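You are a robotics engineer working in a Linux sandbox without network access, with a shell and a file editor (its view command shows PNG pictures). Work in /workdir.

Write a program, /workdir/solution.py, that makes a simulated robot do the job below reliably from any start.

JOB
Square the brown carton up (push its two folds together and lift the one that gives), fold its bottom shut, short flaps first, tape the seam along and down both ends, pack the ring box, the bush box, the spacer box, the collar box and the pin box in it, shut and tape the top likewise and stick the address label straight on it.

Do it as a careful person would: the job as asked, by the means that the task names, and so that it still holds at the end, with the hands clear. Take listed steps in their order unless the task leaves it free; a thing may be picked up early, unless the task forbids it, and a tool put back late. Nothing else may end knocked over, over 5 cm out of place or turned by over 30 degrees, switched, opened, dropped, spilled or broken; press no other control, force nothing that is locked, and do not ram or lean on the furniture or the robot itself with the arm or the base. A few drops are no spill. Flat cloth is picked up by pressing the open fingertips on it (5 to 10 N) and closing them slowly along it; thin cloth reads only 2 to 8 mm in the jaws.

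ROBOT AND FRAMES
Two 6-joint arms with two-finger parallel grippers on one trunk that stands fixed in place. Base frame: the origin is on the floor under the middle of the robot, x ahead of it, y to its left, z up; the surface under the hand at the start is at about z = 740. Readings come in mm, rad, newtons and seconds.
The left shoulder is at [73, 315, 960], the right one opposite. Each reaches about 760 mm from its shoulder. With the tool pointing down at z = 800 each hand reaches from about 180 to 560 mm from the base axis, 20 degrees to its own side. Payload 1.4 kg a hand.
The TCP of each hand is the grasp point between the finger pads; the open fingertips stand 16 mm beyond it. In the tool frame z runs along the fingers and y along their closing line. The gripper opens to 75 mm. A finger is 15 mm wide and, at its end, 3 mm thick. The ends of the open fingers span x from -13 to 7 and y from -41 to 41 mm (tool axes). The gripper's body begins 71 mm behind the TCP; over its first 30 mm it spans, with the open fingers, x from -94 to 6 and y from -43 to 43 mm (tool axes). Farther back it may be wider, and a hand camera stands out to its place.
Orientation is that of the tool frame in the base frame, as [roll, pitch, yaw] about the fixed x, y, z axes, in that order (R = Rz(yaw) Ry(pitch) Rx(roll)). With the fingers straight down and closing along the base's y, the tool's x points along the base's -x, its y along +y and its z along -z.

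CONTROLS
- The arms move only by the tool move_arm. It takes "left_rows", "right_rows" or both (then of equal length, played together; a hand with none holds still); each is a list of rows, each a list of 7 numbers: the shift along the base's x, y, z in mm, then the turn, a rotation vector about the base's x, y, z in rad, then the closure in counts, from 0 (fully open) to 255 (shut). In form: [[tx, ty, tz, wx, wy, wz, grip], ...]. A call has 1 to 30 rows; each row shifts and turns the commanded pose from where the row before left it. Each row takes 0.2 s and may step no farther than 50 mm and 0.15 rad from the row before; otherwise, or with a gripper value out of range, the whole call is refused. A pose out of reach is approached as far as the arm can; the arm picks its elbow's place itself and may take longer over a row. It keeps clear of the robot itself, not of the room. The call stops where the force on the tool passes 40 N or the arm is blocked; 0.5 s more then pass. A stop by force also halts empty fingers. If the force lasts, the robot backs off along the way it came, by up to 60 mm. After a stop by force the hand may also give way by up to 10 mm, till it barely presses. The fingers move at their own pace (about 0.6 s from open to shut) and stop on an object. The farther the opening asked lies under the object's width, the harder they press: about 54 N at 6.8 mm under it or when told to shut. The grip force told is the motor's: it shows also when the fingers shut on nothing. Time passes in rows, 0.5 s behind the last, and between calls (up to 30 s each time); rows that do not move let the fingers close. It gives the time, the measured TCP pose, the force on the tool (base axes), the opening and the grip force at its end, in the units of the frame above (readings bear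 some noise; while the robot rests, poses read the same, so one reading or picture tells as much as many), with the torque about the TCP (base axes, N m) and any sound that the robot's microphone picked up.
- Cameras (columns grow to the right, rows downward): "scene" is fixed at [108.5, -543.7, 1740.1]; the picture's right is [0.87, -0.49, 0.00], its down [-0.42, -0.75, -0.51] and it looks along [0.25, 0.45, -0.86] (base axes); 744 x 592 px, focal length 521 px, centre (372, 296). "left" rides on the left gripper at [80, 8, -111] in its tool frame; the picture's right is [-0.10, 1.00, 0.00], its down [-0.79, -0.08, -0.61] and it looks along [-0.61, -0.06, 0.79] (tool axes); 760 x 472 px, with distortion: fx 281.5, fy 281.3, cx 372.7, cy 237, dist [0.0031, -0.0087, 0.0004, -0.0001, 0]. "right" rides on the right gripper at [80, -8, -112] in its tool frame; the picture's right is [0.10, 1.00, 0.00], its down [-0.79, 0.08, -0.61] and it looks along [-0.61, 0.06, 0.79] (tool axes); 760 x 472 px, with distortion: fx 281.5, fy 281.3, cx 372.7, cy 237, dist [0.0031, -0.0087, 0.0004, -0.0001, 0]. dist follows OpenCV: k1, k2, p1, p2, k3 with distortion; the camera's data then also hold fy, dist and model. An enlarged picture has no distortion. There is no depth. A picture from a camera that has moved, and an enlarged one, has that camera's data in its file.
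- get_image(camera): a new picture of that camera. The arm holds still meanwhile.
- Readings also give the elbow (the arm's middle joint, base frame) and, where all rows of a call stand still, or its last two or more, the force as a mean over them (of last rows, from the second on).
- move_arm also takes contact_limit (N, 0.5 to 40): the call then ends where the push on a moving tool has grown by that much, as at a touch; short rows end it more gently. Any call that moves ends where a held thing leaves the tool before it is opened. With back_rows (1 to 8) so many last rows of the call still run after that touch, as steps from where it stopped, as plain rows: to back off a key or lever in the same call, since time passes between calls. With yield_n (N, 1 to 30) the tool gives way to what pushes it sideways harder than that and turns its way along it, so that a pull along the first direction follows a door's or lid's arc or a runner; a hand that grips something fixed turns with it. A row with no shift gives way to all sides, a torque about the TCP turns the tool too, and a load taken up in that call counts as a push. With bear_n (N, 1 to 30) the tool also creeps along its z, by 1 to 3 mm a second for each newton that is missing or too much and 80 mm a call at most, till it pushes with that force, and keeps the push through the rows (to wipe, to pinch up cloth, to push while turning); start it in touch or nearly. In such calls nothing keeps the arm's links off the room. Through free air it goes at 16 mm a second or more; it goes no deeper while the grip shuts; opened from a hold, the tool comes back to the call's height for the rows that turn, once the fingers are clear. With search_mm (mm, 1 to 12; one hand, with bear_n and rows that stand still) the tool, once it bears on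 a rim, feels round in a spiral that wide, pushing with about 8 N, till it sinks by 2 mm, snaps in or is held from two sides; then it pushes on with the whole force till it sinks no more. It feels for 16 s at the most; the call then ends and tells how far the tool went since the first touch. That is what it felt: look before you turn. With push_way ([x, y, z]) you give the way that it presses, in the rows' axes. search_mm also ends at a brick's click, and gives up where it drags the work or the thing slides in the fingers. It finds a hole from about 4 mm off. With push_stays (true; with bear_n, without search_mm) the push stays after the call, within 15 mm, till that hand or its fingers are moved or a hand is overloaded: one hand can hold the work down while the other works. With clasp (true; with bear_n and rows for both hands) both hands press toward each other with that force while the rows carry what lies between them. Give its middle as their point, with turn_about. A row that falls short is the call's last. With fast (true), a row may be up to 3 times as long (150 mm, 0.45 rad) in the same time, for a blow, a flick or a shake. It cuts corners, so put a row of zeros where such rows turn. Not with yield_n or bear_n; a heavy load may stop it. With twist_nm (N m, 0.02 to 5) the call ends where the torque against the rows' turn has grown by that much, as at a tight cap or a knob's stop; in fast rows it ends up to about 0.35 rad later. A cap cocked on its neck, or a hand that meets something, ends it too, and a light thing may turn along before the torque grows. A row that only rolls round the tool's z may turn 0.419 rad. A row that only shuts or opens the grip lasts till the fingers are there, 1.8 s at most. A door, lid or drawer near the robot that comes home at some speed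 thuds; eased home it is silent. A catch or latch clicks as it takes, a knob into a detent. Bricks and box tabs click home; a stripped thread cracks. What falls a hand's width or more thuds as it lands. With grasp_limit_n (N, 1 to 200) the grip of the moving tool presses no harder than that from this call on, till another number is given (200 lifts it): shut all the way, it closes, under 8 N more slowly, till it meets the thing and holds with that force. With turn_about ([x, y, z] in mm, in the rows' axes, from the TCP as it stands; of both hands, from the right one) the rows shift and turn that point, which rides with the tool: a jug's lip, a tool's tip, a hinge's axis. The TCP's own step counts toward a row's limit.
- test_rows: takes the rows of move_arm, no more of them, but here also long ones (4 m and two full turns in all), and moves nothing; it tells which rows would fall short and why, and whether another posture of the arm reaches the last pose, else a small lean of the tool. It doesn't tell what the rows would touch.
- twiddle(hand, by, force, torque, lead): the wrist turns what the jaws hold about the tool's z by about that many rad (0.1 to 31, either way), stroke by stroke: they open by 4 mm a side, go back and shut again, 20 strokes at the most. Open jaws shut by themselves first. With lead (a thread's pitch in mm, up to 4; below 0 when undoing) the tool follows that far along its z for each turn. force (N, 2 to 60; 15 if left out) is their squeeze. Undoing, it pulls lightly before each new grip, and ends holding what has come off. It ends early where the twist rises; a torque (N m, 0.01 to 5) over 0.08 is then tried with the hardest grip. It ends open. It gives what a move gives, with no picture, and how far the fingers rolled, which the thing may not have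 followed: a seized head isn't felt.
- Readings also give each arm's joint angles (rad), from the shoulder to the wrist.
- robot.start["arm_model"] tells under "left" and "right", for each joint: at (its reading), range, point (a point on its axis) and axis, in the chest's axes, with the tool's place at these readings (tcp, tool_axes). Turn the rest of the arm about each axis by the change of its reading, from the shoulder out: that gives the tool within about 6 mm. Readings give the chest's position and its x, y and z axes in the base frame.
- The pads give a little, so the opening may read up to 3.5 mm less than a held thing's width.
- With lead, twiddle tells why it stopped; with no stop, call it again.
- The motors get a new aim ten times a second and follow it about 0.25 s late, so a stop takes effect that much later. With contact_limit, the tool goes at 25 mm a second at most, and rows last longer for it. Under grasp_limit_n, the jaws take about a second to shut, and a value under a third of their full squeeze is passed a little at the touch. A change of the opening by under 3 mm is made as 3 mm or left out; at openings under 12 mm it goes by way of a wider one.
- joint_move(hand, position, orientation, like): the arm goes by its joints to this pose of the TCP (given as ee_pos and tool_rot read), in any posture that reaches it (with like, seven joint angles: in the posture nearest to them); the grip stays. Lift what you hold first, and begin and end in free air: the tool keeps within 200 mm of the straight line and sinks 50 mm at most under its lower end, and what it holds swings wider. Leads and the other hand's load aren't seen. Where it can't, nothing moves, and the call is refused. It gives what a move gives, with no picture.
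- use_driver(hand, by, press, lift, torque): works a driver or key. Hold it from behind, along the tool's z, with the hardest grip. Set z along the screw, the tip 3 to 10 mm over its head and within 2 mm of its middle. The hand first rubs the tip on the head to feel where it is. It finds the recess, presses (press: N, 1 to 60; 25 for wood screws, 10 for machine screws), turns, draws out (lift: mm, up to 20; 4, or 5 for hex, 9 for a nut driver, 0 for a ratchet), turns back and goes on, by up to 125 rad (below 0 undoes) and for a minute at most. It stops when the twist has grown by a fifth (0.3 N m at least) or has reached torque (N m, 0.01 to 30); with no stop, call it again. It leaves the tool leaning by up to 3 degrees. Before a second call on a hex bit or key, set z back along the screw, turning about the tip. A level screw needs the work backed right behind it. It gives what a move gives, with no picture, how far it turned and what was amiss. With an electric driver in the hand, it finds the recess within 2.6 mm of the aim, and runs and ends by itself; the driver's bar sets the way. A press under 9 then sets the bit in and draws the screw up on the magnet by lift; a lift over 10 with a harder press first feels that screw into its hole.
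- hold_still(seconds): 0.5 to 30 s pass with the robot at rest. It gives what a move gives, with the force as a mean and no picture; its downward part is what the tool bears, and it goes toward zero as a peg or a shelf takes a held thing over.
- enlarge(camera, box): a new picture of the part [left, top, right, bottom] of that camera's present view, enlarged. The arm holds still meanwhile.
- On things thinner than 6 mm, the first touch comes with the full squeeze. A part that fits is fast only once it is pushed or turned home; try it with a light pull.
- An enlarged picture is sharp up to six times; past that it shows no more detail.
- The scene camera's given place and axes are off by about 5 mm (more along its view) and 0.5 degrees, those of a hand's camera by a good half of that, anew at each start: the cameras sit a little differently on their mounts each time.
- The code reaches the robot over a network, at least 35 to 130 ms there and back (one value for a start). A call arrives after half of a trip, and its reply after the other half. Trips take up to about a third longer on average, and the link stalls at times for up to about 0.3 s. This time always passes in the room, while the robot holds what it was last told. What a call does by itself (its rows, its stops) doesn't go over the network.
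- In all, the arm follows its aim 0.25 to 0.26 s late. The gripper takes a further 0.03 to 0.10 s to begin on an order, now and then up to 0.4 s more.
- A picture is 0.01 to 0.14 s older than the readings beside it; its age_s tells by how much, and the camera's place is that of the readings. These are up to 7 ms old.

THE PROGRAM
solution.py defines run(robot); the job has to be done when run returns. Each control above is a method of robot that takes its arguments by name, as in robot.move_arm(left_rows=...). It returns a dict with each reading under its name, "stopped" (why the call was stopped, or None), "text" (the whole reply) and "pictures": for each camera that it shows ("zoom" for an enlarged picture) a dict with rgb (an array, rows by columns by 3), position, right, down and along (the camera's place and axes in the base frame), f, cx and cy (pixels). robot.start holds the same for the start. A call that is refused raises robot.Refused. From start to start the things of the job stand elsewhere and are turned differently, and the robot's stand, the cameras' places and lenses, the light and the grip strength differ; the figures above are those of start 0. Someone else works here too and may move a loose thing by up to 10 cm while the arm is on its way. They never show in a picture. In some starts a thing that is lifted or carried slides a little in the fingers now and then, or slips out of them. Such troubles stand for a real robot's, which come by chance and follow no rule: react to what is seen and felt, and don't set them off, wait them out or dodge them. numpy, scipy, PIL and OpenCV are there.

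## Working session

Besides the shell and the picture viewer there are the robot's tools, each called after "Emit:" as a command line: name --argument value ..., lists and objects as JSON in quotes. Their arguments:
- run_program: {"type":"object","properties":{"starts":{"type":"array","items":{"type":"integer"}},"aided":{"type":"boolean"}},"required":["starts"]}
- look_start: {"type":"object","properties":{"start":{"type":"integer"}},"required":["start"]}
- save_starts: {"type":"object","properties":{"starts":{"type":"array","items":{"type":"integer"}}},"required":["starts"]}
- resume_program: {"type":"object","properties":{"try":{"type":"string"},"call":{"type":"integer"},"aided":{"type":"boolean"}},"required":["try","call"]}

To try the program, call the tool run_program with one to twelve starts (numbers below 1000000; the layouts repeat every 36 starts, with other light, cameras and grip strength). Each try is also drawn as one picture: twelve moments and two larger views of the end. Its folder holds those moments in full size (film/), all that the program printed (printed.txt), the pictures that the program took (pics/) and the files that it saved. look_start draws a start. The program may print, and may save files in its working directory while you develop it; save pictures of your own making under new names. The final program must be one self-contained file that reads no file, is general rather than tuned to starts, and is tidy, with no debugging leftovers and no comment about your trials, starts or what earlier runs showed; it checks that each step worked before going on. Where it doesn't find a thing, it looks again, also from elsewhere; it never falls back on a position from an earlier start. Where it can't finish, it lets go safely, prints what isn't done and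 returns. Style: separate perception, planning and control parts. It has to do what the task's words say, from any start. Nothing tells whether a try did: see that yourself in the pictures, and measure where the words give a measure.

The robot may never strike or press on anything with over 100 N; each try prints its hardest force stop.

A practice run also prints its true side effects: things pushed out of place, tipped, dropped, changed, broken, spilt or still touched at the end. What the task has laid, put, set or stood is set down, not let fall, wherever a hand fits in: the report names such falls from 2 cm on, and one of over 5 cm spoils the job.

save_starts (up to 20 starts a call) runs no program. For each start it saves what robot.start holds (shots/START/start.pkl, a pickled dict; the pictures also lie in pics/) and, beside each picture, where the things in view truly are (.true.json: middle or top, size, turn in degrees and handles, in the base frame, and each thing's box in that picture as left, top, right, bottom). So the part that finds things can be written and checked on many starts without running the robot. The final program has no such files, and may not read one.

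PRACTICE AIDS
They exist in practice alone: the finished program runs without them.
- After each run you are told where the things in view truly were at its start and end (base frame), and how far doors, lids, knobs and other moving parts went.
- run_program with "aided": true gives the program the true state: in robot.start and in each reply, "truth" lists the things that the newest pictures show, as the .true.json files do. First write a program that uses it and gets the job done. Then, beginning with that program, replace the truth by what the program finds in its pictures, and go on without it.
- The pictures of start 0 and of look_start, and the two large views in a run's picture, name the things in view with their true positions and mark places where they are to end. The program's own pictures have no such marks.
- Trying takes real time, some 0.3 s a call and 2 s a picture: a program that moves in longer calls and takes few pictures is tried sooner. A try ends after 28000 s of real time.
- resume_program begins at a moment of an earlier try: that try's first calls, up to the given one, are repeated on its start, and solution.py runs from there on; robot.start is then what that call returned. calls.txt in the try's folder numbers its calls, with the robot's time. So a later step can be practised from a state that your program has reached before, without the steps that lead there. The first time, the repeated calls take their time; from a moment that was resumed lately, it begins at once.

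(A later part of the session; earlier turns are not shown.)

Emit:
run_program --starts '[296,297,298,299,300,301,302,303,304,305]' --aided false

```text
start 296: the program ran to its end; ended at 1611 s after 868 calls; force stops 0; side effects: none; picture: runs/102_start296/film.png
truly, at the start (base frame, mm): brown carton middle [466.0, 133.0, 742.0], turned -111.0 degrees; ring box middle [255.0, 135.0, 760.0], turned 33.0 degrees; brown carton inside top [425.0, 150.0, 828.0], turned -111.0 degrees; bush box middle [316.0, 396.0, 757.0], turned -111.0 degrees; spacer box middle [221.0, 374.0, 755.0], turned -151.0 degrees; collar box middle [249.0, 534.0, 756.0], turned 107.0 degrees; pin box middle [304.0, -455.0, 754.0], turned 131.0 degrees; address label middle [459.0, 372.0, 815.0], turned -98.0 degrees; red tape gun middle [375.0, -278.0, 769.0], turned 1.0 degrees; label feeder middle [485.0, 369.0, 777.0], turned -98.0 degrees; twine spool middle [510.0, -470.0, 785.0], turned -90.0 degrees; brown carton left bottom flap middle [395.0, 199.0, 749.0], turned to 0.0 degrees (shut 90.0, open 0.0); delivery note pad middle [430.0, 570.0, 746.0], turned -93.0 degrees; brown carton front bottom flap middle [379.0, 167.0, 742.0], turned to 0.0 degrees (shut 90.0, open 0.0); brown carton left wall middle [479.0, 166.0, 749.0], turned to 2.0 degrees (shut 90.0, open 0.0); brown carton right wall middle [392.0, -58.0, 745.0], turned to 2.0 degrees (shut 90.0, open 0.0)
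truly, at the end (base frame, mm): brown carton middle [505.0, -40.0, 792.0], turned -77.0 degrees; address label middle [380.0, -76.0, 846.0], turned -169.0 degrees; delivery note pad middle [430.0, 570.0, 746.0], turned -93.0 degrees; twine spool middle [510.0, -470.0, 785.0], turned -90.0 degrees; label feeder middle [485.0, 369.0, 777.0], turned -98.0 degrees; red tape gun middle [372.0, -280.0, 769.0], turned 0.0 degrees; brown carton right wall middle [449.0, -182.0, 792.0], turned to 87.7 degrees (shut 90.0, open 0.0); oiled paper roll middle [740.0, -350.0, 865.0], turned -90.0 degrees
truly, parts that move: brown carton left bottom flap turns from 90 (shut) to 0 (open) degrees: 0 at the start, 0 to 168.9 on the way, 89.7 at the end; brown carton front bottom flap turns from 90 (shut) to 0 (open) degrees: 0 at the start, 0 to 90.3 on the way, 90 at the end; brown carton left wall turns from 90 (shut) to 0 (open) degrees: 2 at the start, 2 to 135 on the way, 87.7 at the end; brown carton right wall turns from 90 (shut) to 0 (open) degrees: 2 at the start, 2 to 135 on the way, 87.7 at the end; brown carton back bottom flap turns from 90 (shut) to 0 (open) degrees: 0 at the start, 0 to 90.4 on the way, 90 at the end; brown carton right bottom flap turns from 90 (shut) to 0 (open) degrees: -0 at the start, -0 to 169.3 on the way, 89.7 at the end; brown carton back wall turns from 90 (shut) to 0 (open) degrees: 178 at the start, 45 to 178 on the way, 92.3 at the end; brown carton left top flap turns from 90 (shut) to 0 (open) degrees: 0 at the start, -123.3 to 98.3 on the way, 89.7 at the end
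All done.

start 297: the program ran to its end; ended at 1386 s after 753 calls; force stops 0; side effects: none; picture: runs/102_start297/film.png
truly, at the start (base frame, mm): brown carton middle [343.0, 55.0, 742.0], turned -89.0 degrees; ring box middle [276.0, 280.0, 760.0], turned -7.0 degrees; brown carton inside top [298.0, 54.0, 828.0], turned -89.0 degrees; bush box middle [257.0, 414.0, 757.0], turned 160.0 degrees; spacer box middle [367.0, 281.0, 755.0], turned 151.0 degrees; collar box middle [361.0, 401.0, 756.0], turned 41.0 degrees; pin box middle [408.0, -464.0, 754.0], turned 99.0 degrees; address label middle [527.0, 333.0, 815.0], turned -100.0 degrees; red tape gun middle [456.0, -336.0, 769.0], turned 1.0 degrees; label feeder middle [552.0, 328.0, 777.0], turned -100.0 degrees; delivery note pad middle [430.0, 520.0, 746.0], turned -93.0 degrees; twine spool middle [510.0, -520.0, 785.0], turned -90.0 degrees; brown carton right bottom flap middle [258.0, -152.0, 745.0], turned to -0.0 degrees (shut 90.0, open 0.0); brown carton right wall middle [348.0, -150.0, 745.0], turned to 2.0 degrees (shut 90.0, open 0.0); brown carton left wall middle [342.0, 90.0, 749.0], turned to 2.0 degrees (shut 90.0, open 0.0); brown carton left top flap middle [432.0, 92.0, 749.0], turned to 0.0 degrees (shut 90.0, open 0.0)
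truly, at the end (base frame, mm): brown carton middle [495.0, -46.0, 792.0], turned -62.0 degrees; address label middle [381.0, -111.0, 845.0], turned -152.0 degrees; delivery note pad middle [430.0, 520.0, 746.0], turned -93.0 degrees; twine spool middle [510.0, -520.0, 785.0], turned -90.0 degrees; red tape gun middle [451.0, -337.0, 769.0], turned 2.0 degrees; label feeder middle [552.0, 328.0, 777.0], turned -101.0 degrees; oiled paper roll middle [740.0, -400.0, 865.0], turned -90.0 degrees; brown carton right wall middle [475.0, -193.0, 792.0], turned to 90.7 degrees (shut 90.0, open 0.0)
truly, parts that move: brown carton right bottom flap turns from 90 (shut) to 0 (open) degrees: -0 at the start, -0 to 168.9 on the way, 89.7 at the end; brown carton right wall turns from 90 (shut) to 0 (open) degrees: 2 at the start, 2 to 92.3 on the way, 90.7 at the end; brown carton left wall turns from 90 (shut) to 0 (open) degrees: 2 at the start, 2 to 135 on the way, 90.7 at the end; brown carton left top flap turns from 90 (shut) to 0 (open) degrees: 0 at the start, -125.8 to 102.5 on the way, 89.9 at the end; brown carton left bottom flap turns from 90 (shut) to 0 (open) degrees: 0 at the start, 0 to 169.6 on the way, 89.7 at the end; brown carton front bottom flap turns from 90 (shut) to 0 (open) degrees: 0 at the start, 0 to 90.4 on the way, 90 at the end; brown carton front top flap turns from 90 (shut) to 0 (open) degrees: 0 at the start, -0.4 to 90.3 on the way, 90.2 at the end; brown carton back wall turns from 90 (shut) to 0 (open) degrees: 178 at the start, 45 to 178 on the way, 89.3 at the end
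All done.

start 298: the program ran to its end; ended at 1408 s after 783 calls; force stops 0; side effects: none; picture: runs/102_start298/film.png
truly, at the start (base frame, mm): brown carton middle [317.0, -10.0, 742.0], turned -81.0 degrees; ring box middle [314.0, 216.0, 760.0], turned -165.0 degrees; brown carton inside top [273.0, -17.0, 828.0], turned -81.0 degrees; bush box middle [429.0, 294.0, 757.0], turned -132.0 degrees; spacer box middle [449.0, 175.0, 755.0], turned -39.0 degrees; collar box middle [293.0, 349.0, 756.0], turned -96.0 degrees; pin box middle [439.0, -548.0, 754.0], turned -61.0 degrees; address label middle [581.0, 253.0, 815.0], turned -101.0 degrees; brown carton front bottom flap middle [225.0, -26.0, 742.0], turned to 0.0 degrees (shut 90.0, open 0.0); brown carton left bottom flap middle [223.0, 10.0, 749.0], turned to 0.0 degrees (shut 90.0, open 0.0); brown carton left wall middle [312.0, 25.0, 749.0], turned to 2.0 degrees (shut 90.0, open 0.0); brown carton back bottom flap middle [253.0, -193.0, 752.0], turned to 0.0 degrees (shut 90.0, open 0.0); brown carton back wall middle [345.0, -178.0, 752.0], turned to 178.0 degrees (shut 90.0, open 0.0); brown carton left top flap middle [400.0, 39.0, 749.0], turned to 0.0 degrees (shut 90.0, open 0.0); brown carton front top flap middle [410.0, 5.0, 742.0], turned to 0.0 degrees (shut 90.0, open 0.0); brown carton right bottom flap middle [262.0, -227.0, 745.0], turned to -0.0 degrees (shut 90.0, open 0.0)
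truly, at the end (base frame, mm): brown carton middle [515.0, -35.0, 792.0], turned -54.0 degrees; address label middle [414.0, -111.0, 845.0], turned -145.0 degrees; twine spool middle [560.0, -620.0, 785.0], turned -90.0 degrees; red tape gun middle [489.0, -399.0, 769.0], turned 12.0 degrees; delivery note pad middle [480.0, 420.0, 746.0], turned -93.0 degrees; oiled paper roll middle [790.0, -500.0, 865.0], turned -90.0 degrees; brown carton right wall middle [518.0, -187.0, 792.0], turned to 88.4 degrees (shut 90.0, open 0.0); brown carton right top flap middle [492.0, -152.0, 838.0], turned to 91.6 degrees (shut 90.0, open 0.0)
truly, parts that move: brown carton front bottom flap turns from 90 (shut) to 0 (open) degrees: 0 at the start, 0 to 90.4 on the way, 90 at the end; brown carton left bottom flap turns from 90 (shut) to 0 (open) degrees: 0 at the start, 0 to 169.9 on the way, 89.7 at the end; brown carton left wall turns from 90 (shut) to 0 (open) degrees: 2 at the start, 2 to 135 on the way, 88.4 at the end; brown carton back bottom flap turns from 90 (shut) to 0 (open) degrees: 0 at the start, 0 to 90.3 on the way, 90 at the end; brown carton back wall turns from 90 (shut) to 0 (open) degrees: 178 at the start, 45 to 178 on the way, 91.6 at the end; brown carton left top flap turns from 90 (shut) to 0 (open) degrees: 0 at the start, -124.3 to 101 on the way, 89.9 at the end; brown carton front top flap turns from 90 (shut) to 0 (open) degrees: 0 at the start, -0.8 to 90.3 on the way, 90.2 at the end; brown carton right bottom flap turns from 90 (shut) to 0 (open) degrees: -0 at the start, -0 to 169.8 on the way, 89.7 at the end
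All done.

start 299: the program ran to its end; ended at 1519 s after 853 calls; force stops 0; side effects: none; picture: runs/102_start299/film.png
truly, at the start (base frame, mm): brown carton middle [485.0, 87.0, 742.0], turned -95.0 degrees; ring box middle [343.0, 272.0, 760.0], turned -170.0 degrees; brown carton inside top [441.0, 91.0, 828.0], turned -95.0 degrees; bush box middle [356.0, 483.0, 757.0], turned -47.0 degrees; spacer box middle [665.0, 151.0, 755.0], turned -99.0 degrees; collar box middle [472.0, 352.0, 756.0], turned 52.0 degrees; pin box middle [437.0, -425.0, 754.0], turned -70.0 degrees; address label middle [628.0, 357.0, 815.0], turned -101.0 degrees; brown carton back bottom flap middle [376.0, -74.0, 752.0], turned to 0.0 degrees (shut 90.0, open 0.0); brown carton left bottom flap middle [399.0, 130.0, 749.0], turned to 0.0 degrees (shut 90.0, open 0.0); brown carton front bottom flap middle [392.0, 95.0, 742.0], turned to 0.0 degrees (shut 90.0, open 0.0); brown carton left wall middle [488.0, 122.0, 749.0], turned to 2.0 degrees (shut 90.0, open 0.0); brown carton back wall middle [470.0, -82.0, 752.0], turned to 178.0 degrees (shut 90.0, open 0.0); brown carton left top flap middle [578.0, 114.0, 749.0], turned to 0.0 degrees (shut 90.0, open 0.0); brown carton front top flap middle [579.0, 78.0, 742.0], turned to 0.0 degrees (shut 90.0, open 0.0); label feeder middle [653.0, 352.0, 777.0], turned -101.0 degrees
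truly, at the end (base frame, mm): brown carton middle [517.0, -31.0, 792.0], turned -56.0 degrees; address label middle [413.0, -106.0, 845.0], turned -147.0 degrees; delivery note pad middle [530.0, 520.0, 746.0], turned -93.0 degrees; twine spool middle [610.0, -520.0, 785.0], turned -90.0 degrees; label feeder middle [653.0, 352.0, 777.0], turned -101.0 degrees; red tape gun middle [520.0, -290.0, 769.0], turned -2.0 degrees
truly, parts that move: brown carton back bottom flap turns from 90 (shut) to 0 (open) degrees: 0 at the start, 0 to 90.3 on the way, 90 at the end; brown carton left bottom flap turns from 90 (shut) to 0 (open) degrees: 0 at the start, 0 to 170.3 on the way, 89.7 at the end; brown carton front bottom flap turns from 90 (shut) to 0 (open) degrees: 0 at the start, 0 to 90.3 on the way, 90 at the end; brown carton left wall turns from 90 (shut) to 0 (open) degrees: 2 at the start, 2 to 135 on the way, 89.1 at the end; brown carton back wall turns from 90 (shut) to 0 (open) degrees: 178 at the start, 45 to 178 on the way, 90.9 at the end; brown carton left top flap turns from 90 (shut) to 0 (open) degrees: 0 at the start, -126.4 to 103 on the way, 89.8 at the end; brown carton front top flap turns from 90 (shut) to 0 (open) degrees: 0 at the start, -1.3 to 90.3 on the way, 90.1 at the end; brown carton back top flap turns from 90 (shut) to 0 (open) degrees: 0 at the start, -1.3 to 90.4 on the way, 90.1 at the end
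tape the bottom: the tape gun has shifted in the fingers
pack the pin box: stopped in row 5 (right hand): the held thing left the tool; the commanded pose is now the measured one
All done.

start 300: the program ran to its end; ended at 1609 s after 868 calls; force stops 0; side effects: none; picture: runs/102_start300/film.png
truly, at the start (base frame, mm): brown carton middle [475.0, 135.0, 742.0], turned -90.0 degrees; ring box middle [346.0, 506.0, 760.0], turned 94.0 degrees; brown carton inside top [430.0, 135.0, 828.0], turned -90.0 degrees; bush box middle [397.0, 334.0, 757.0], turned 172.0 degrees; spacer box middle [502.0, 288.0, 755.0], turned -98.0 degrees; collar box middle [483.0, 367.0, 756.0], turned -8.0 degrees; pin box middle [443.0, -461.0, 754.0], turned -5.0 degrees; address label middle [625.0, 380.0, 815.0], turned -90.0 degrees; brown carton back bottom flap middle [381.0, -35.0, 752.0], turned to 0.0 degrees (shut 90.0, open 0.0); brown carton right bottom flap middle [385.0, -70.0, 745.0], turned to -0.0 degrees (shut 90.0, open 0.0); brown carton left bottom flap middle [385.0, 170.0, 749.0], turned to 0.0 degrees (shut 90.0, open 0.0); brown carton front bottom flap middle [381.0, 135.0, 742.0], turned to 0.0 degrees (shut 90.0, open 0.0); brown carton back wall middle [475.0, -35.0, 752.0], turned to 178.0 degrees (shut 90.0, open 0.0); brown carton left wall middle [475.0, 170.0, 749.0], turned to 2.0 degrees (shut 90.0, open 0.0); brown carton left top flap middle [565.0, 170.0, 749.0], turned to 0.0 degrees (shut 90.0, open 0.0); brown carton back top flap middle [569.0, -35.0, 752.0], turned to 0.0 degrees (shut 90.0, open 0.0)
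truly, at the end (base frame, mm): brown carton middle [509.0, -21.0, 792.0], turned -54.0 degrees; address label middle [412.0, -99.0, 846.0], turned -142.0 degrees; delivery note pad middle [530.0, 570.0, 746.0], turned -93.0 degrees; twine spool middle [610.0, -470.0, 785.0], turned -90.0 degrees; label feeder middle [651.0, 380.0, 777.0], turned -90.0 degrees; red tape gun middle [492.0, -272.0, 769.0], turned 8.0 degrees
truly, parts that move: brown carton back bottom flap turns from 90 (shut) to 0 (open) degrees: 0 at the start, 0 to 90.3 on the way, 90 at the end; brown carton right bottom flap turns from 90 (shut) to 0 (open) degrees: -0 at the start, -0 to 169.6 on the way, 89.7 at the end; brown carton left bottom flap turns from 90 (shut) to 0 (open) degrees: 0 at the start, 0 to 169.8 on the way, 89.7 at the end; brown carton front bottom flap turns from 90 (shut) to 0 (open) degrees: 0 at the start, 0 to 90.4 on the way, 90 at the end; brown carton back wall turns from 90 (shut) to 0 (open) degrees: 178 at the start, 45 to 178 on the way, 90.4 at the end; brown carton left wall turns from 90 (shut) to 0 (open) degrees: 2 at the start, 2 to 135 on the way, 89.6 at the end; brown carton left top flap turns from 90 (shut) to 0 (open) degrees: 0 at the start, -125.8 to 100.2 on the way, 89.8 at the end; brown carton back top flap turns from 90 (shut) to 0 (open) degrees: 0 at the start, -1.4 to 90.4 on the way, 89.9 at the end
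pack the bush box: stopped in row 5 (left hand): the held thing left the tool; the commanded pose is now the measured one
pack the spacer box: the grasp missed
All done.

start 301: the program ran to its end; ended at 1360 s after 769 calls; force stops 1, the hardest at 40 N; side effects: none; picture: runs/102_start301/film.png
truly, at the start (base frame, mm): brown carton middle [375.0, 135.0, 742.0], turned -90.0 degrees; ring box middle [392.0, 317.0, 760.0], turned 78.0 degrees; brown carton inside top [330.0, 135.0, 828.0], turned -90.0 degrees; bush box middle [224.0, 469.0, 757.0], turned -28.0 degrees; spacer box middle [563.0, 213.0, 755.0], turned -28.0 degrees; collar box middle [413.0, 473.0, 756.0], turned -84.0 degrees; pin box middle [344.0, -390.0, 754.0], turned 96.0 degrees; address label middle [525.0, 380.0, 815.0], turned -90.0 degrees; red tape gun middle [399.0, -273.0, 769.0], turned 5.0 degrees; twine spool middle [510.0, -470.0, 785.0], turned -90.0 degrees; delivery note pad middle [430.0, 570.0, 746.0], turned -93.0 degrees; brown carton right bottom flap middle [285.0, -70.0, 745.0], turned to -0.0 degrees (shut 90.0, open 0.0); brown carton right wall middle [375.0, -70.0, 745.0], turned to 2.0 degrees (shut 90.0, open 0.0); brown carton back bottom flap middle [281.0, -35.0, 752.0], turned to 0.0 degrees (shut 90.0, open 0.0); brown carton back wall middle [375.0, -35.0, 752.0], turned to 178.0 degrees (shut 90.0, open 0.0); brown carton right top flap middle [465.0, -70.0, 745.0], turned to -0.0 degrees (shut 90.0, open 0.0)
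truly, at the end (base frame, mm): brown carton middle [504.0, -49.0, 792.0], turned -81.0 degrees; address label middle [375.0, -70.0, 845.0], turned -171.0 degrees; delivery note pad middle [430.0, 570.0, 746.0], turned -93.0 degrees; twine spool middle [510.0, -470.0, 785.0], turned -90.0 degrees; label feeder middle [551.0, 380.0, 777.0], turned -90.0 degrees; red tape gun middle [394.0, -273.0, 769.0], turned 5.0 degrees; brown carton right wall middle [438.0, -184.0, 792.0], turned to 89.0 degrees (shut 90.0, open 0.0); oiled paper roll middle [740.0, -350.0, 865.0], turned -90.0 degrees; strapped pad bundle middle [750.0, 460.0, 770.0], turned -88.0 degrees
truly, parts that move: brown carton right bottom flap turns from 90 (shut) to 0 (open) degrees: -0 at the start, -0 to 170.2 on the way, 89.7 at the end; brown carton right wall turns from 90 (shut) to 0 (open) degrees: 2 at the start, 2 to 92.2 on the way, 89 at the end; brown carton back bottom flap turns from 90 (shut) to 0 (open) degrees: 0 at the start, 0 to 90.3 on the way, 90 at the end; brown carton back wall turns from 90 (shut) to 0 (open) degrees: 178 at the start, 45 to 178 on the way, 91 at the end; brown carton right top flap turns from 90 (shut) to 0 (open) degrees: -0 at the start, -124.2 to 169 on the way, 91 at the end; brown carton left bottom flap turns from 90 (shut) to 0 (open) degrees: 0 at the start, 0 to 170.2 on the way, 89.7 at the end; brown carton front bottom flap turns from 90 (shut) to 0 (open) degrees: 0 at the start, 0 to 90.4 on the way, 90 at the end; brown carton left wall turns from 90 (shut) to 0 (open) degrees: 2 at the start, 2 to 135 on the way, 89 at the end
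fold the top shut: stopped in row 12 (left hand): the force on the tool passed its limit at 40 N (the readings are from after the stop); the commanded pose is now the measured one
All done.

start 302: the program ran to its end; ended at 1293 s after 712 calls; force stops 0; side effects: none; picture: runs/102_start302/film.png
truly, at the start (base frame, mm): brown carton middle [471.0, 98.0, 742.0], turned -65.0 degrees; ring box middle [451.0, 285.0, 760.0], turned -11.0 degrees; brown carton inside top [430.0, 79.0, 828.0], turned -65.0 degrees; bush box middle [405.0, 437.0, 757.0], turned -101.0 degrees; spacer box middle [716.0, 162.0, 755.0], turned 153.0 degrees; collar box middle [555.0, 312.0, 756.0], turned 116.0 degrees; pin box middle [527.0, -473.0, 754.0], turned 128.0 degrees; address label middle [668.0, 354.0, 815.0], turned -90.0 degrees; brown carton front bottom flap middle [386.0, 58.0, 742.0], turned to 0.0 degrees (shut 90.0, open 0.0); brown carton left bottom flap middle [374.0, 92.0, 749.0], turned to 0.0 degrees (shut 90.0, open 0.0); brown carton back bottom flap middle [458.0, -96.0, 752.0], turned to 0.0 degrees (shut 90.0, open 0.0); brown carton right bottom flap middle [476.0, -126.0, 745.0], turned to -0.0 degrees (shut 90.0, open 0.0); brown carton left wall middle [456.0, 130.0, 749.0], turned to 2.0 degrees (shut 90.0, open 0.0); brown carton back wall middle [543.0, -56.0, 752.0], turned to 178.0 degrees (shut 90.0, open 0.0); delivery note pad middle [580.0, 520.0, 746.0], turned -93.0 degrees; brown carton right wall middle [557.0, -88.0, 745.0], turned to 2.0 degrees (shut 90.0, open 0.0)
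truly, at the end (base frame, mm): brown carton middle [533.0, -47.0, 792.0], turned -57.0 degrees; address label middle [428.0, -114.0, 845.0], turned -146.0 degrees; delivery note pad middle [580.0, 520.0, 746.0], turned -93.0 degrees; twine spool middle [660.0, -520.0, 785.0], turned -90.0 degrees; red tape gun middle [527.0, -313.0, 769.0], turned 10.0 degrees; label feeder middle [694.0, 353.0, 777.0], turned -90.0 degrees
truly, parts that move: brown carton front bottom flap turns from 90 (shut) to 0 (open) degrees: 0 at the start, 0 to 90.4 on the way, 90 at the end; brown carton left bottom flap turns from 90 (shut) to 0 (open) degrees: 0 at the start, 0 to 169.3 on the way, 89.7 at the end; brown carton back bottom flap turns from 90 (shut) to 0 (open) degrees: 0 at the start, 0 to 90.3 on the way, 90 at the end; brown carton right bottom flap turns from 90 (shut) to 0 (open) degrees: -0 at the start, -0 to 168.9 on the way, 89.7 at the end; brown carton left wall turns from 90 (shut) to 0 (open) degrees: 2 at the start, 2 to 135 on the way, 90.2 at the end; brown carton back wall turns from 90 (shut) to 0 (open) degrees: 178 at the start, 45 to 178 on the way, 89.8 at the end; brown carton right wall turns from 90 (shut) to 0 (open) degrees: 2 at the start, 2 to 135 on the way, 90.2 at the end; brown carton left top flap turns from 90 (shut) to 0 (open) degrees: 0 at the start, -127.2 to 102.5 on the way, 89.9 at the end
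All done.

start 303: the program ran to its end; ended at 1558 s after 876 calls; force stops 0; side effects: none; picture: runs/102_start303/film.png
truly, at the start (base frame, mm): brown carton middle [475.0, -15.0, 742.0], turned -90.0 degrees; ring box middle [326.0, 212.0, 760.0], turned 93.0 degrees; brown carton inside top [430.0, -15.0, 828.0], turned -90.0 degrees; bush box middle [494.0, 215.0, 757.0], turned 102.0 degrees; spacer box middle [473.0, 309.0, 755.0], turned -102.0 degrees; collar box middle [392.0, 140.0, 756.0], turned 87.0 degrees; pin box middle [408.0, -617.0, 754.0], turned -138.0 degrees; address label middle [625.0, 230.0, 815.0], turned -90.0 degrees; brown carton back bottom flap middle [381.0, -185.0, 752.0], turned to 0.0 degrees (shut 90.0, open 0.0); brown carton front bottom flap middle [381.0, -15.0, 742.0], turned to 0.0 degrees (shut 90.0, open 0.0); brown carton left bottom flap middle [385.0, 20.0, 749.0], turned to 0.0 degrees (shut 90.0, open 0.0); brown carton right bottom flap middle [385.0, -220.0, 745.0], turned to -0.0 degrees (shut 90.0, open 0.0); brown carton back wall middle [475.0, -185.0, 752.0], turned to 178.0 degrees (shut 90.0, open 0.0); brown carton left wall middle [475.0, 20.0, 749.0], turned to 2.0 degrees (shut 90.0, open 0.0); brown carton right wall middle [475.0, -220.0, 745.0], turned to 2.0 degrees (shut 90.0, open 0.0); brown carton back top flap middle [569.0, -185.0, 752.0], turned to 0.0 degrees (shut 90.0, open 0.0)
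truly, at the end (base frame, mm): brown carton middle [523.0, -24.0, 792.0], turned -53.0 degrees; address label middle [419.0, -105.0, 845.0], turned -144.0 degrees; red tape gun middle [495.0, -423.0, 769.0], turned 5.0 degrees; twine spool middle [610.0, -620.0, 785.0], turned -90.0 degrees; brown carton right wall middle [526.0, -174.0, 792.0], turned to 89.7 degrees (shut 90.0, open 0.0)
truly, parts that move: brown carton back bottom flap turns from 90 (shut) to 0 (open) degrees: 0 at the start, 0 to 90.3 on the way, 90 at the end; brown carton front bottom flap turns from 90 (shut) to 0 (open) degrees: 0 at the start, 0 to 90.3 on the way, 90 at the end; brown carton left bottom flap turns from 90 (shut) to 0 (open) degrees: 0 at the start, 0 to 170.2 on the way, 89.7 at the end; brown carton right bottom flap turns from 90 (shut) to 0 (open) degrees: -0 at the start, -0 to 169.9 on the way, 89.7 at the end; brown carton back wall turns from 90 (shut) to 0 (open) degrees: 178 at the start, 45 to 178 on the way, 90.3 at the end; brown carton left wall turns from 90 (shut) to 0 (open) degrees: 2 at the start, 2 to 135 on the way, 89.7 at the end; brown carton right wall turns from 90 (shut) to 0 (open) degrees: 2 at the start, 2 to 135 on the way, 89.7 at the end; brown carton back top flap turns from 90 (shut) to 0 (open) degrees: 0 at the start, -0.3 to 90.4 on the way, 90.1 at the end
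tape the bottom: the tape is not whole
All done.

start 304: the program ran to its end; ended at 944 s after 498 calls; force stops 0; side effects: none; picture: runs/102_start304/film.png
truly, at the start (base frame, mm): brown carton middle [327.0, 95.0, 742.0], turned -66.0 degrees; ring box middle [323.0, 397.0, 760.0], turned -2.0 degrees; brown carton inside top [286.0, 76.0, 828.0], turned -66.0 degrees; bush box middle [246.0, 360.0, 757.0], turned -1.0 degrees; spacer box middle [581.0, 177.0, 755.0], turned -19.0 degrees; collar box middle [422.0, 287.0, 756.0], turned 171.0 degrees; pin box middle [312.0, -482.0, 754.0], turned 8.0 degrees; address label middle [514.0, 297.0, 815.0], turned -85.0 degrees; brown carton back bottom flap middle [311.0, -99.0, 752.0], turned to 0.0 degrees (shut 90.0, open 0.0); brown carton front bottom flap middle [241.0, 56.0, 742.0], turned to 0.0 degrees (shut 90.0, open 0.0); brown carton left bottom flap middle [230.0, 89.0, 749.0], turned to 0.0 degrees (shut 90.0, open 0.0); brown carton back wall middle [397.0, -60.0, 752.0], turned to 178.0 degrees (shut 90.0, open 0.0); brown carton right bottom flap middle [329.0, -129.0, 745.0], turned to -0.0 degrees (shut 90.0, open 0.0); brown carton left wall middle [312.0, 127.0, 749.0], turned to 2.0 degrees (shut 90.0, open 0.0); brown carton left top flap middle [394.0, 164.0, 749.0], turned to 0.0 degrees (shut 90.0, open 0.0); brown carton right wall middle [411.0, -92.0, 745.0], turned to 2.0 degrees (shut 90.0, open 0.0)
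truly, at the end (base frame, mm): brown carton middle [465.0, -9.0, 792.0], turned -91.0 degrees; ring box middle [349.0, 66.0, 767.0], turned 179.0 degrees; brown carton inside top [378.0, -7.0, 748.0], turned -91.0 degrees; bush box middle [412.0, 61.0, 764.0], turned -1.0 degrees; collar box middle [245.0, 546.0, 756.0], turned -152.0 degrees; pin box middle [343.0, -473.0, 754.0], turned 88.0 degrees; address label middle [514.0, 297.0, 815.0], turned -85.0 degrees; delivery note pad middle [430.0, 520.0, 746.0], turned -93.0 degrees; twine spool middle [510.0, -520.0, 785.0], turned -90.0 degrees; red tape gun middle [417.0, -307.0, 769.0], turned -8.0 degrees; label feeder middle [540.0, 299.0, 777.0], turned -85.0 degrees; brown carton right top flap middle [375.0, -170.0, 857.0], turned to -65.5 degrees (shut 90.0, open 0.0); brown carton left top flap middle [380.0, 152.0, 858.0], turned to -64.7 degrees (shut 90.0, open 0.0); oiled paper roll middle [740.0, -400.0, 865.0], turned -90.0 degrees; strapped pad bundle middle [750.0, 410.0, 770.0], turned -88.0 degrees
truly, parts that move: brown carton back bottom flap turns from 90 (shut) to 0 (open) degrees: 0 at the start, 0 to 90.3 on the way, 90 at the end; brown carton front bottom flap turns from 90 (shut) to 0 (open) degrees: 0 at the start, 0 to 90.4 on the way, 90.2 at the end; brown carton left bottom flap turns from 90 (shut) to 0 (open) degrees: 0 at the start, 0 to 170.3 on the way, 89.9 at the end; brown carton back wall turns from 90 (shut) to 0 (open) degrees: 178 at the start, 45 to 178 on the way, 91.3 at the end; brown carton right bottom flap turns from 90 (shut) to 0 (open) degrees: -0 at the start, -0 to 169.4 on the way, 89.9 at the end; brown carton left wall turns from 90 (shut) to 0 (open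) degrees: 2 at the start, 2 to 135 on the way, 88.7 at the end; brown carton left top flap turns from 90 (shut) to 0 (open) degrees: 0 at the start, -125.9 to 3 on the way, -64.7 at the end; brown carton right wall turns from 90 (shut) to 0 (open) degrees: 2 at the start, 2 to 135 on the way, 88.7 at the end
pack the spacer box: the spacer box cannot be packed from where it lies
pack the spacer box: the spacer box cannot be packed from where it lies
pack the spacer box: the spacer box cannot be packed from where it lies
pack the spacer box: the spacer box cannot be packed from where it lies
pack the spacer box: the spacer box cannot be packed from where it lies
pack the spacer box: the spacer box cannot be packed from where it lies
pack the spacer box: the spacer box cannot be packed from where it lies
pack the spacer box: the spacer box cannot be packed from where it lies
Not done: pack the spacer box; pack the collar box; pack the pin box; fold the top shut; tape the top; stick the label on

start 305: the program ran to its end; ended at 1824 s after 991 calls; force stops 0; side effects: none; picture: runs/102_start305/film.png
truly, at the start (base frame, mm): brown carton middle [475.0, 85.0, 742.0], turned -90.0 degrees; ring box middle [385.0, 290.0, 760.0], turned -86.0 degrees; brown carton inside top [430.0, 85.0, 828.0], turned -90.0 degrees; bush box middle [352.0, 472.0, 757.0], turned -130.0 degrees; spacer box middle [521.0, 274.0, 755.0], turned -68.0 degrees; collar box middle [485.0, 371.0, 756.0], turned -82.0 degrees; pin box middle [439.0, -505.0, 754.0], turned -26.0 degrees; address label middle [625.0, 330.0, 815.0], turned -90.0 degrees; brown carton back bottom flap middle [381.0, -85.0, 752.0], turned to 0.0 degrees (shut 90.0, open 0.0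); brown carton right bottom flap middle [385.0, -120.0, 745.0], turned to -0.0 degrees (shut 90.0, open 0.0); brown carton front bottom flap middle [381.0, 85.0, 742.0], turned to 0.0 degrees (shut 90.0, open 0.0); brown carton left bottom flap middle [385.0, 120.0, 749.0], turned to 0.0 degrees (shut 90.0, open 0.0); brown carton back wall middle [475.0, -85.0, 752.0], turned to 178.0 degrees (shut 90.0, open 0.0); brown carton right wall middle [475.0, -120.0, 745.0], turned to 2.0 degrees (shut 90.0, open 0.0); brown carton left wall middle [475.0, 120.0, 749.0], turned to 2.0 degrees (shut 90.0, open 0.0); brown carton back top flap middle [569.0, -85.0, 752.0], turned to 0.0 degrees (shut 90.0, open 0.0)
truly, at the end (base frame, mm): brown carton middle [492.0, -47.0, 792.0], turned -57.0 degrees; address label middle [378.0, -116.0, 845.0], turned -148.0 degrees; delivery note pad middle [530.0, 520.0, 746.0], turned -93.0 degrees; twine spool middle [610.0, -520.0, 785.0], turned -90.0 degrees; red tape gun middle [499.0, -323.0, 769.0], turned 5.0 degrees; label feeder middle [651.0, 330.0, 777.0], turned -90.0 degrees; brown carton right wall middle [484.0, -196.0, 792.0], turned to 90.5 degrees (shut 90.0, open 0.0); brown carton right top flap middle [462.0, -160.0, 838.0], turned to 91.4 degrees (shut 90.0, open 0.0)
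truly, parts that move: brown carton back bottom flap turns from 90 (shut) to 0 (open) degrees: 0 at the start, 0 to 90.4 on the way, 90 at the end; brown carton right bottom flap turns from 90 (shut) to 0 (open) degrees: -0 at the start, -0 to 169.4 on the way, 89.7 at the end; brown carton front bottom flap turns from 90 (shut) to 0 (open) degrees: 0 at the start, 0 to 90.3 on the way, 90 at the end; brown carton left bottom flap turns from 90 (shut) to 0 (open) degrees: 0 at the start, 0 to 168.8 on the way, 89.7 at the end; brown carton back wall turns from 90 (shut) to 0 (open) degrees: 178 at the start, 45 to 178 on the way, 89.5 at the end; brown carton right wall turns from 90 (shut) to 0 (open) degrees: 2 at the start, 2 to 135 on the way, 90.5 at the end; brown carton left wall turns from 90 (shut) to 0 (open) degrees: 2 at the start, 2 to 135 on the way, 90.5 at the end; brown carton back top flap turns from 90 (shut) to 0 (open) degrees: 0 at the start, -0.3 to 90.5 on the way, 90.2 at the end
tape the bottom: stopped in row 3 (left hand): the arm was blocked (hand on something outside); the commanded pose is now the measured one
tape the bottom: the tape snapped on the way
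pack the bush box: the box does not go into its place
All done.
```

View /tmp/m.png

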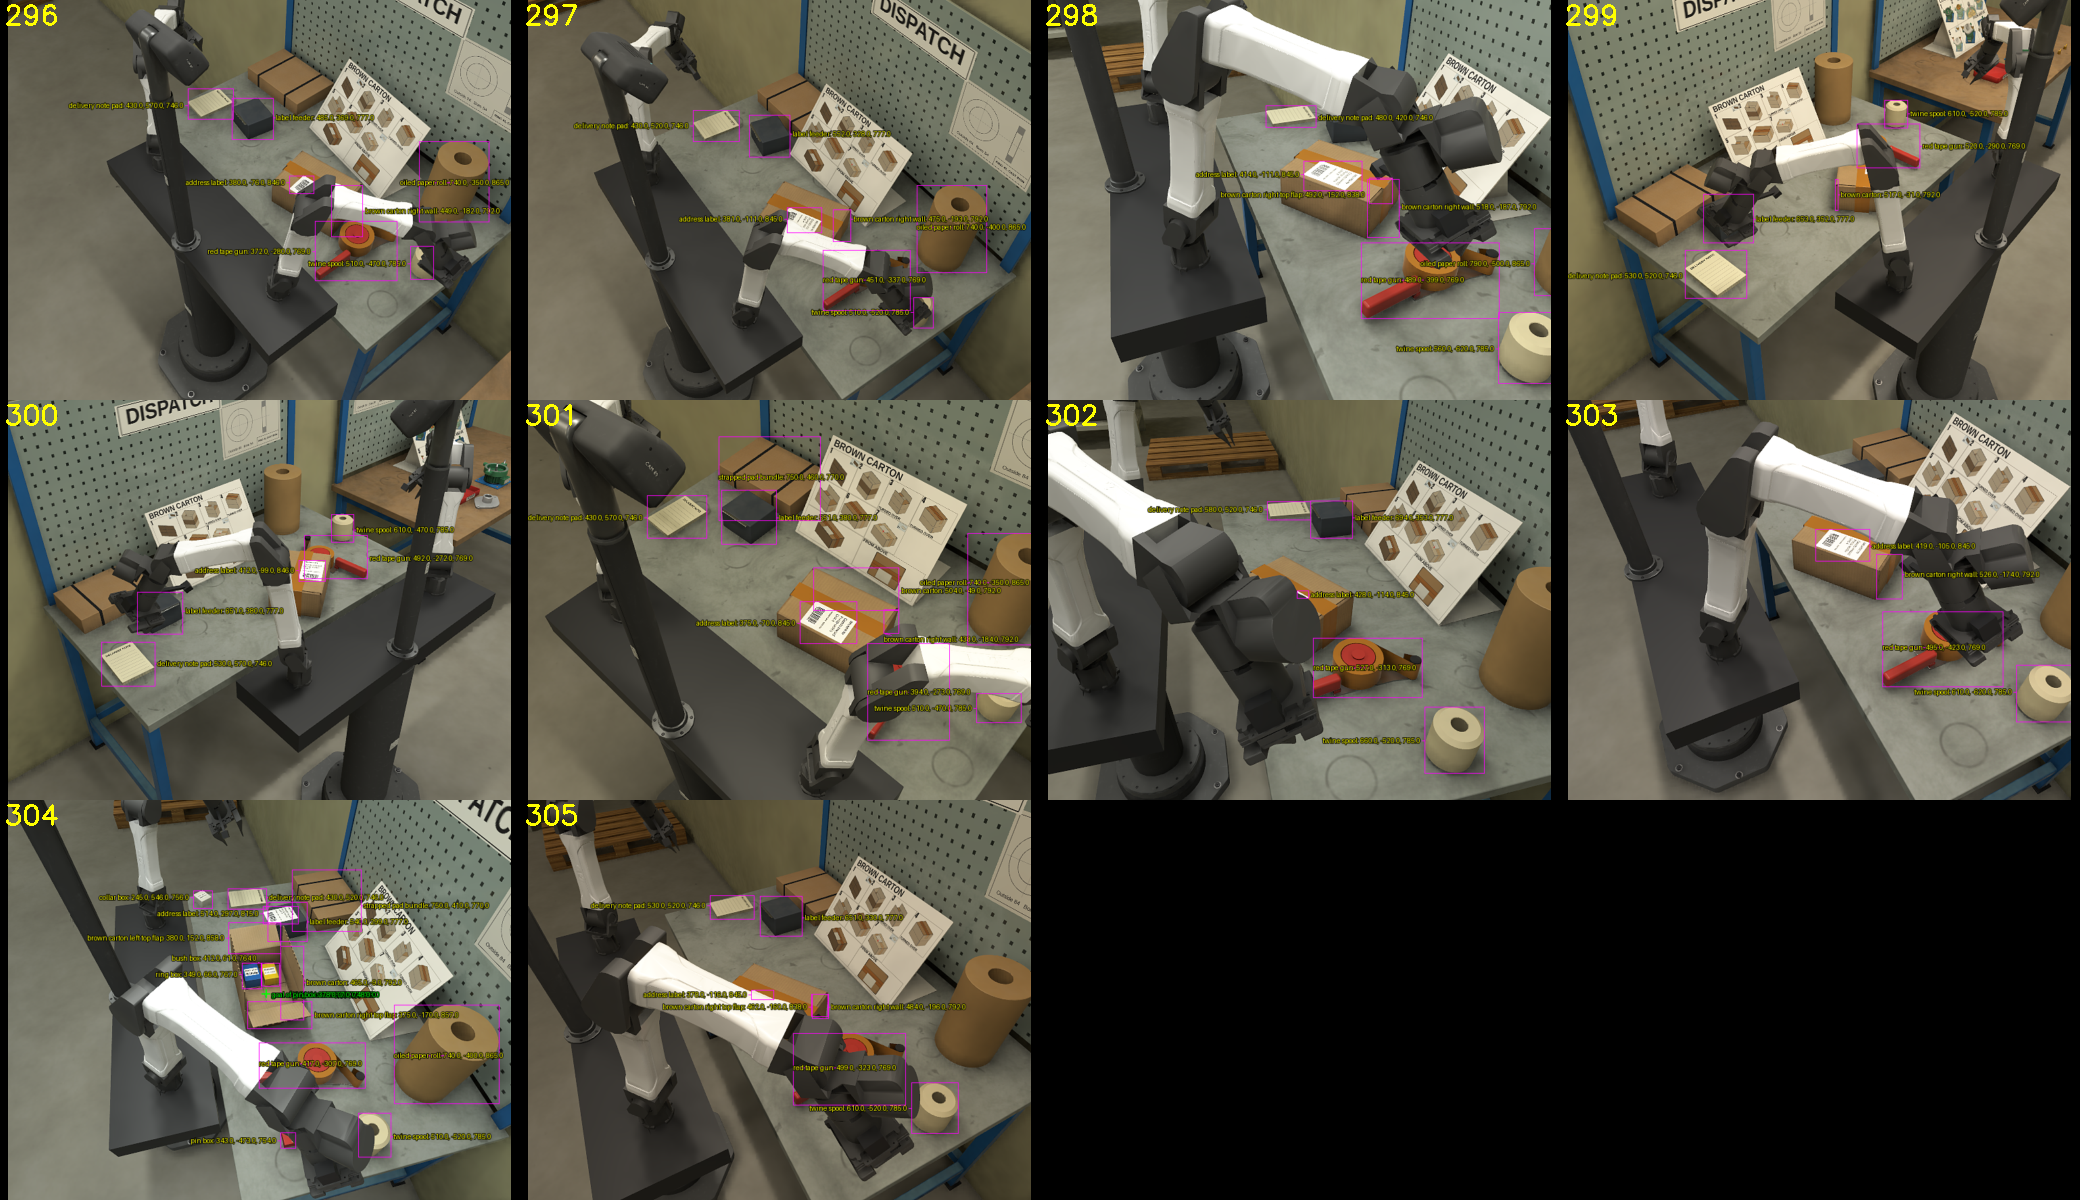

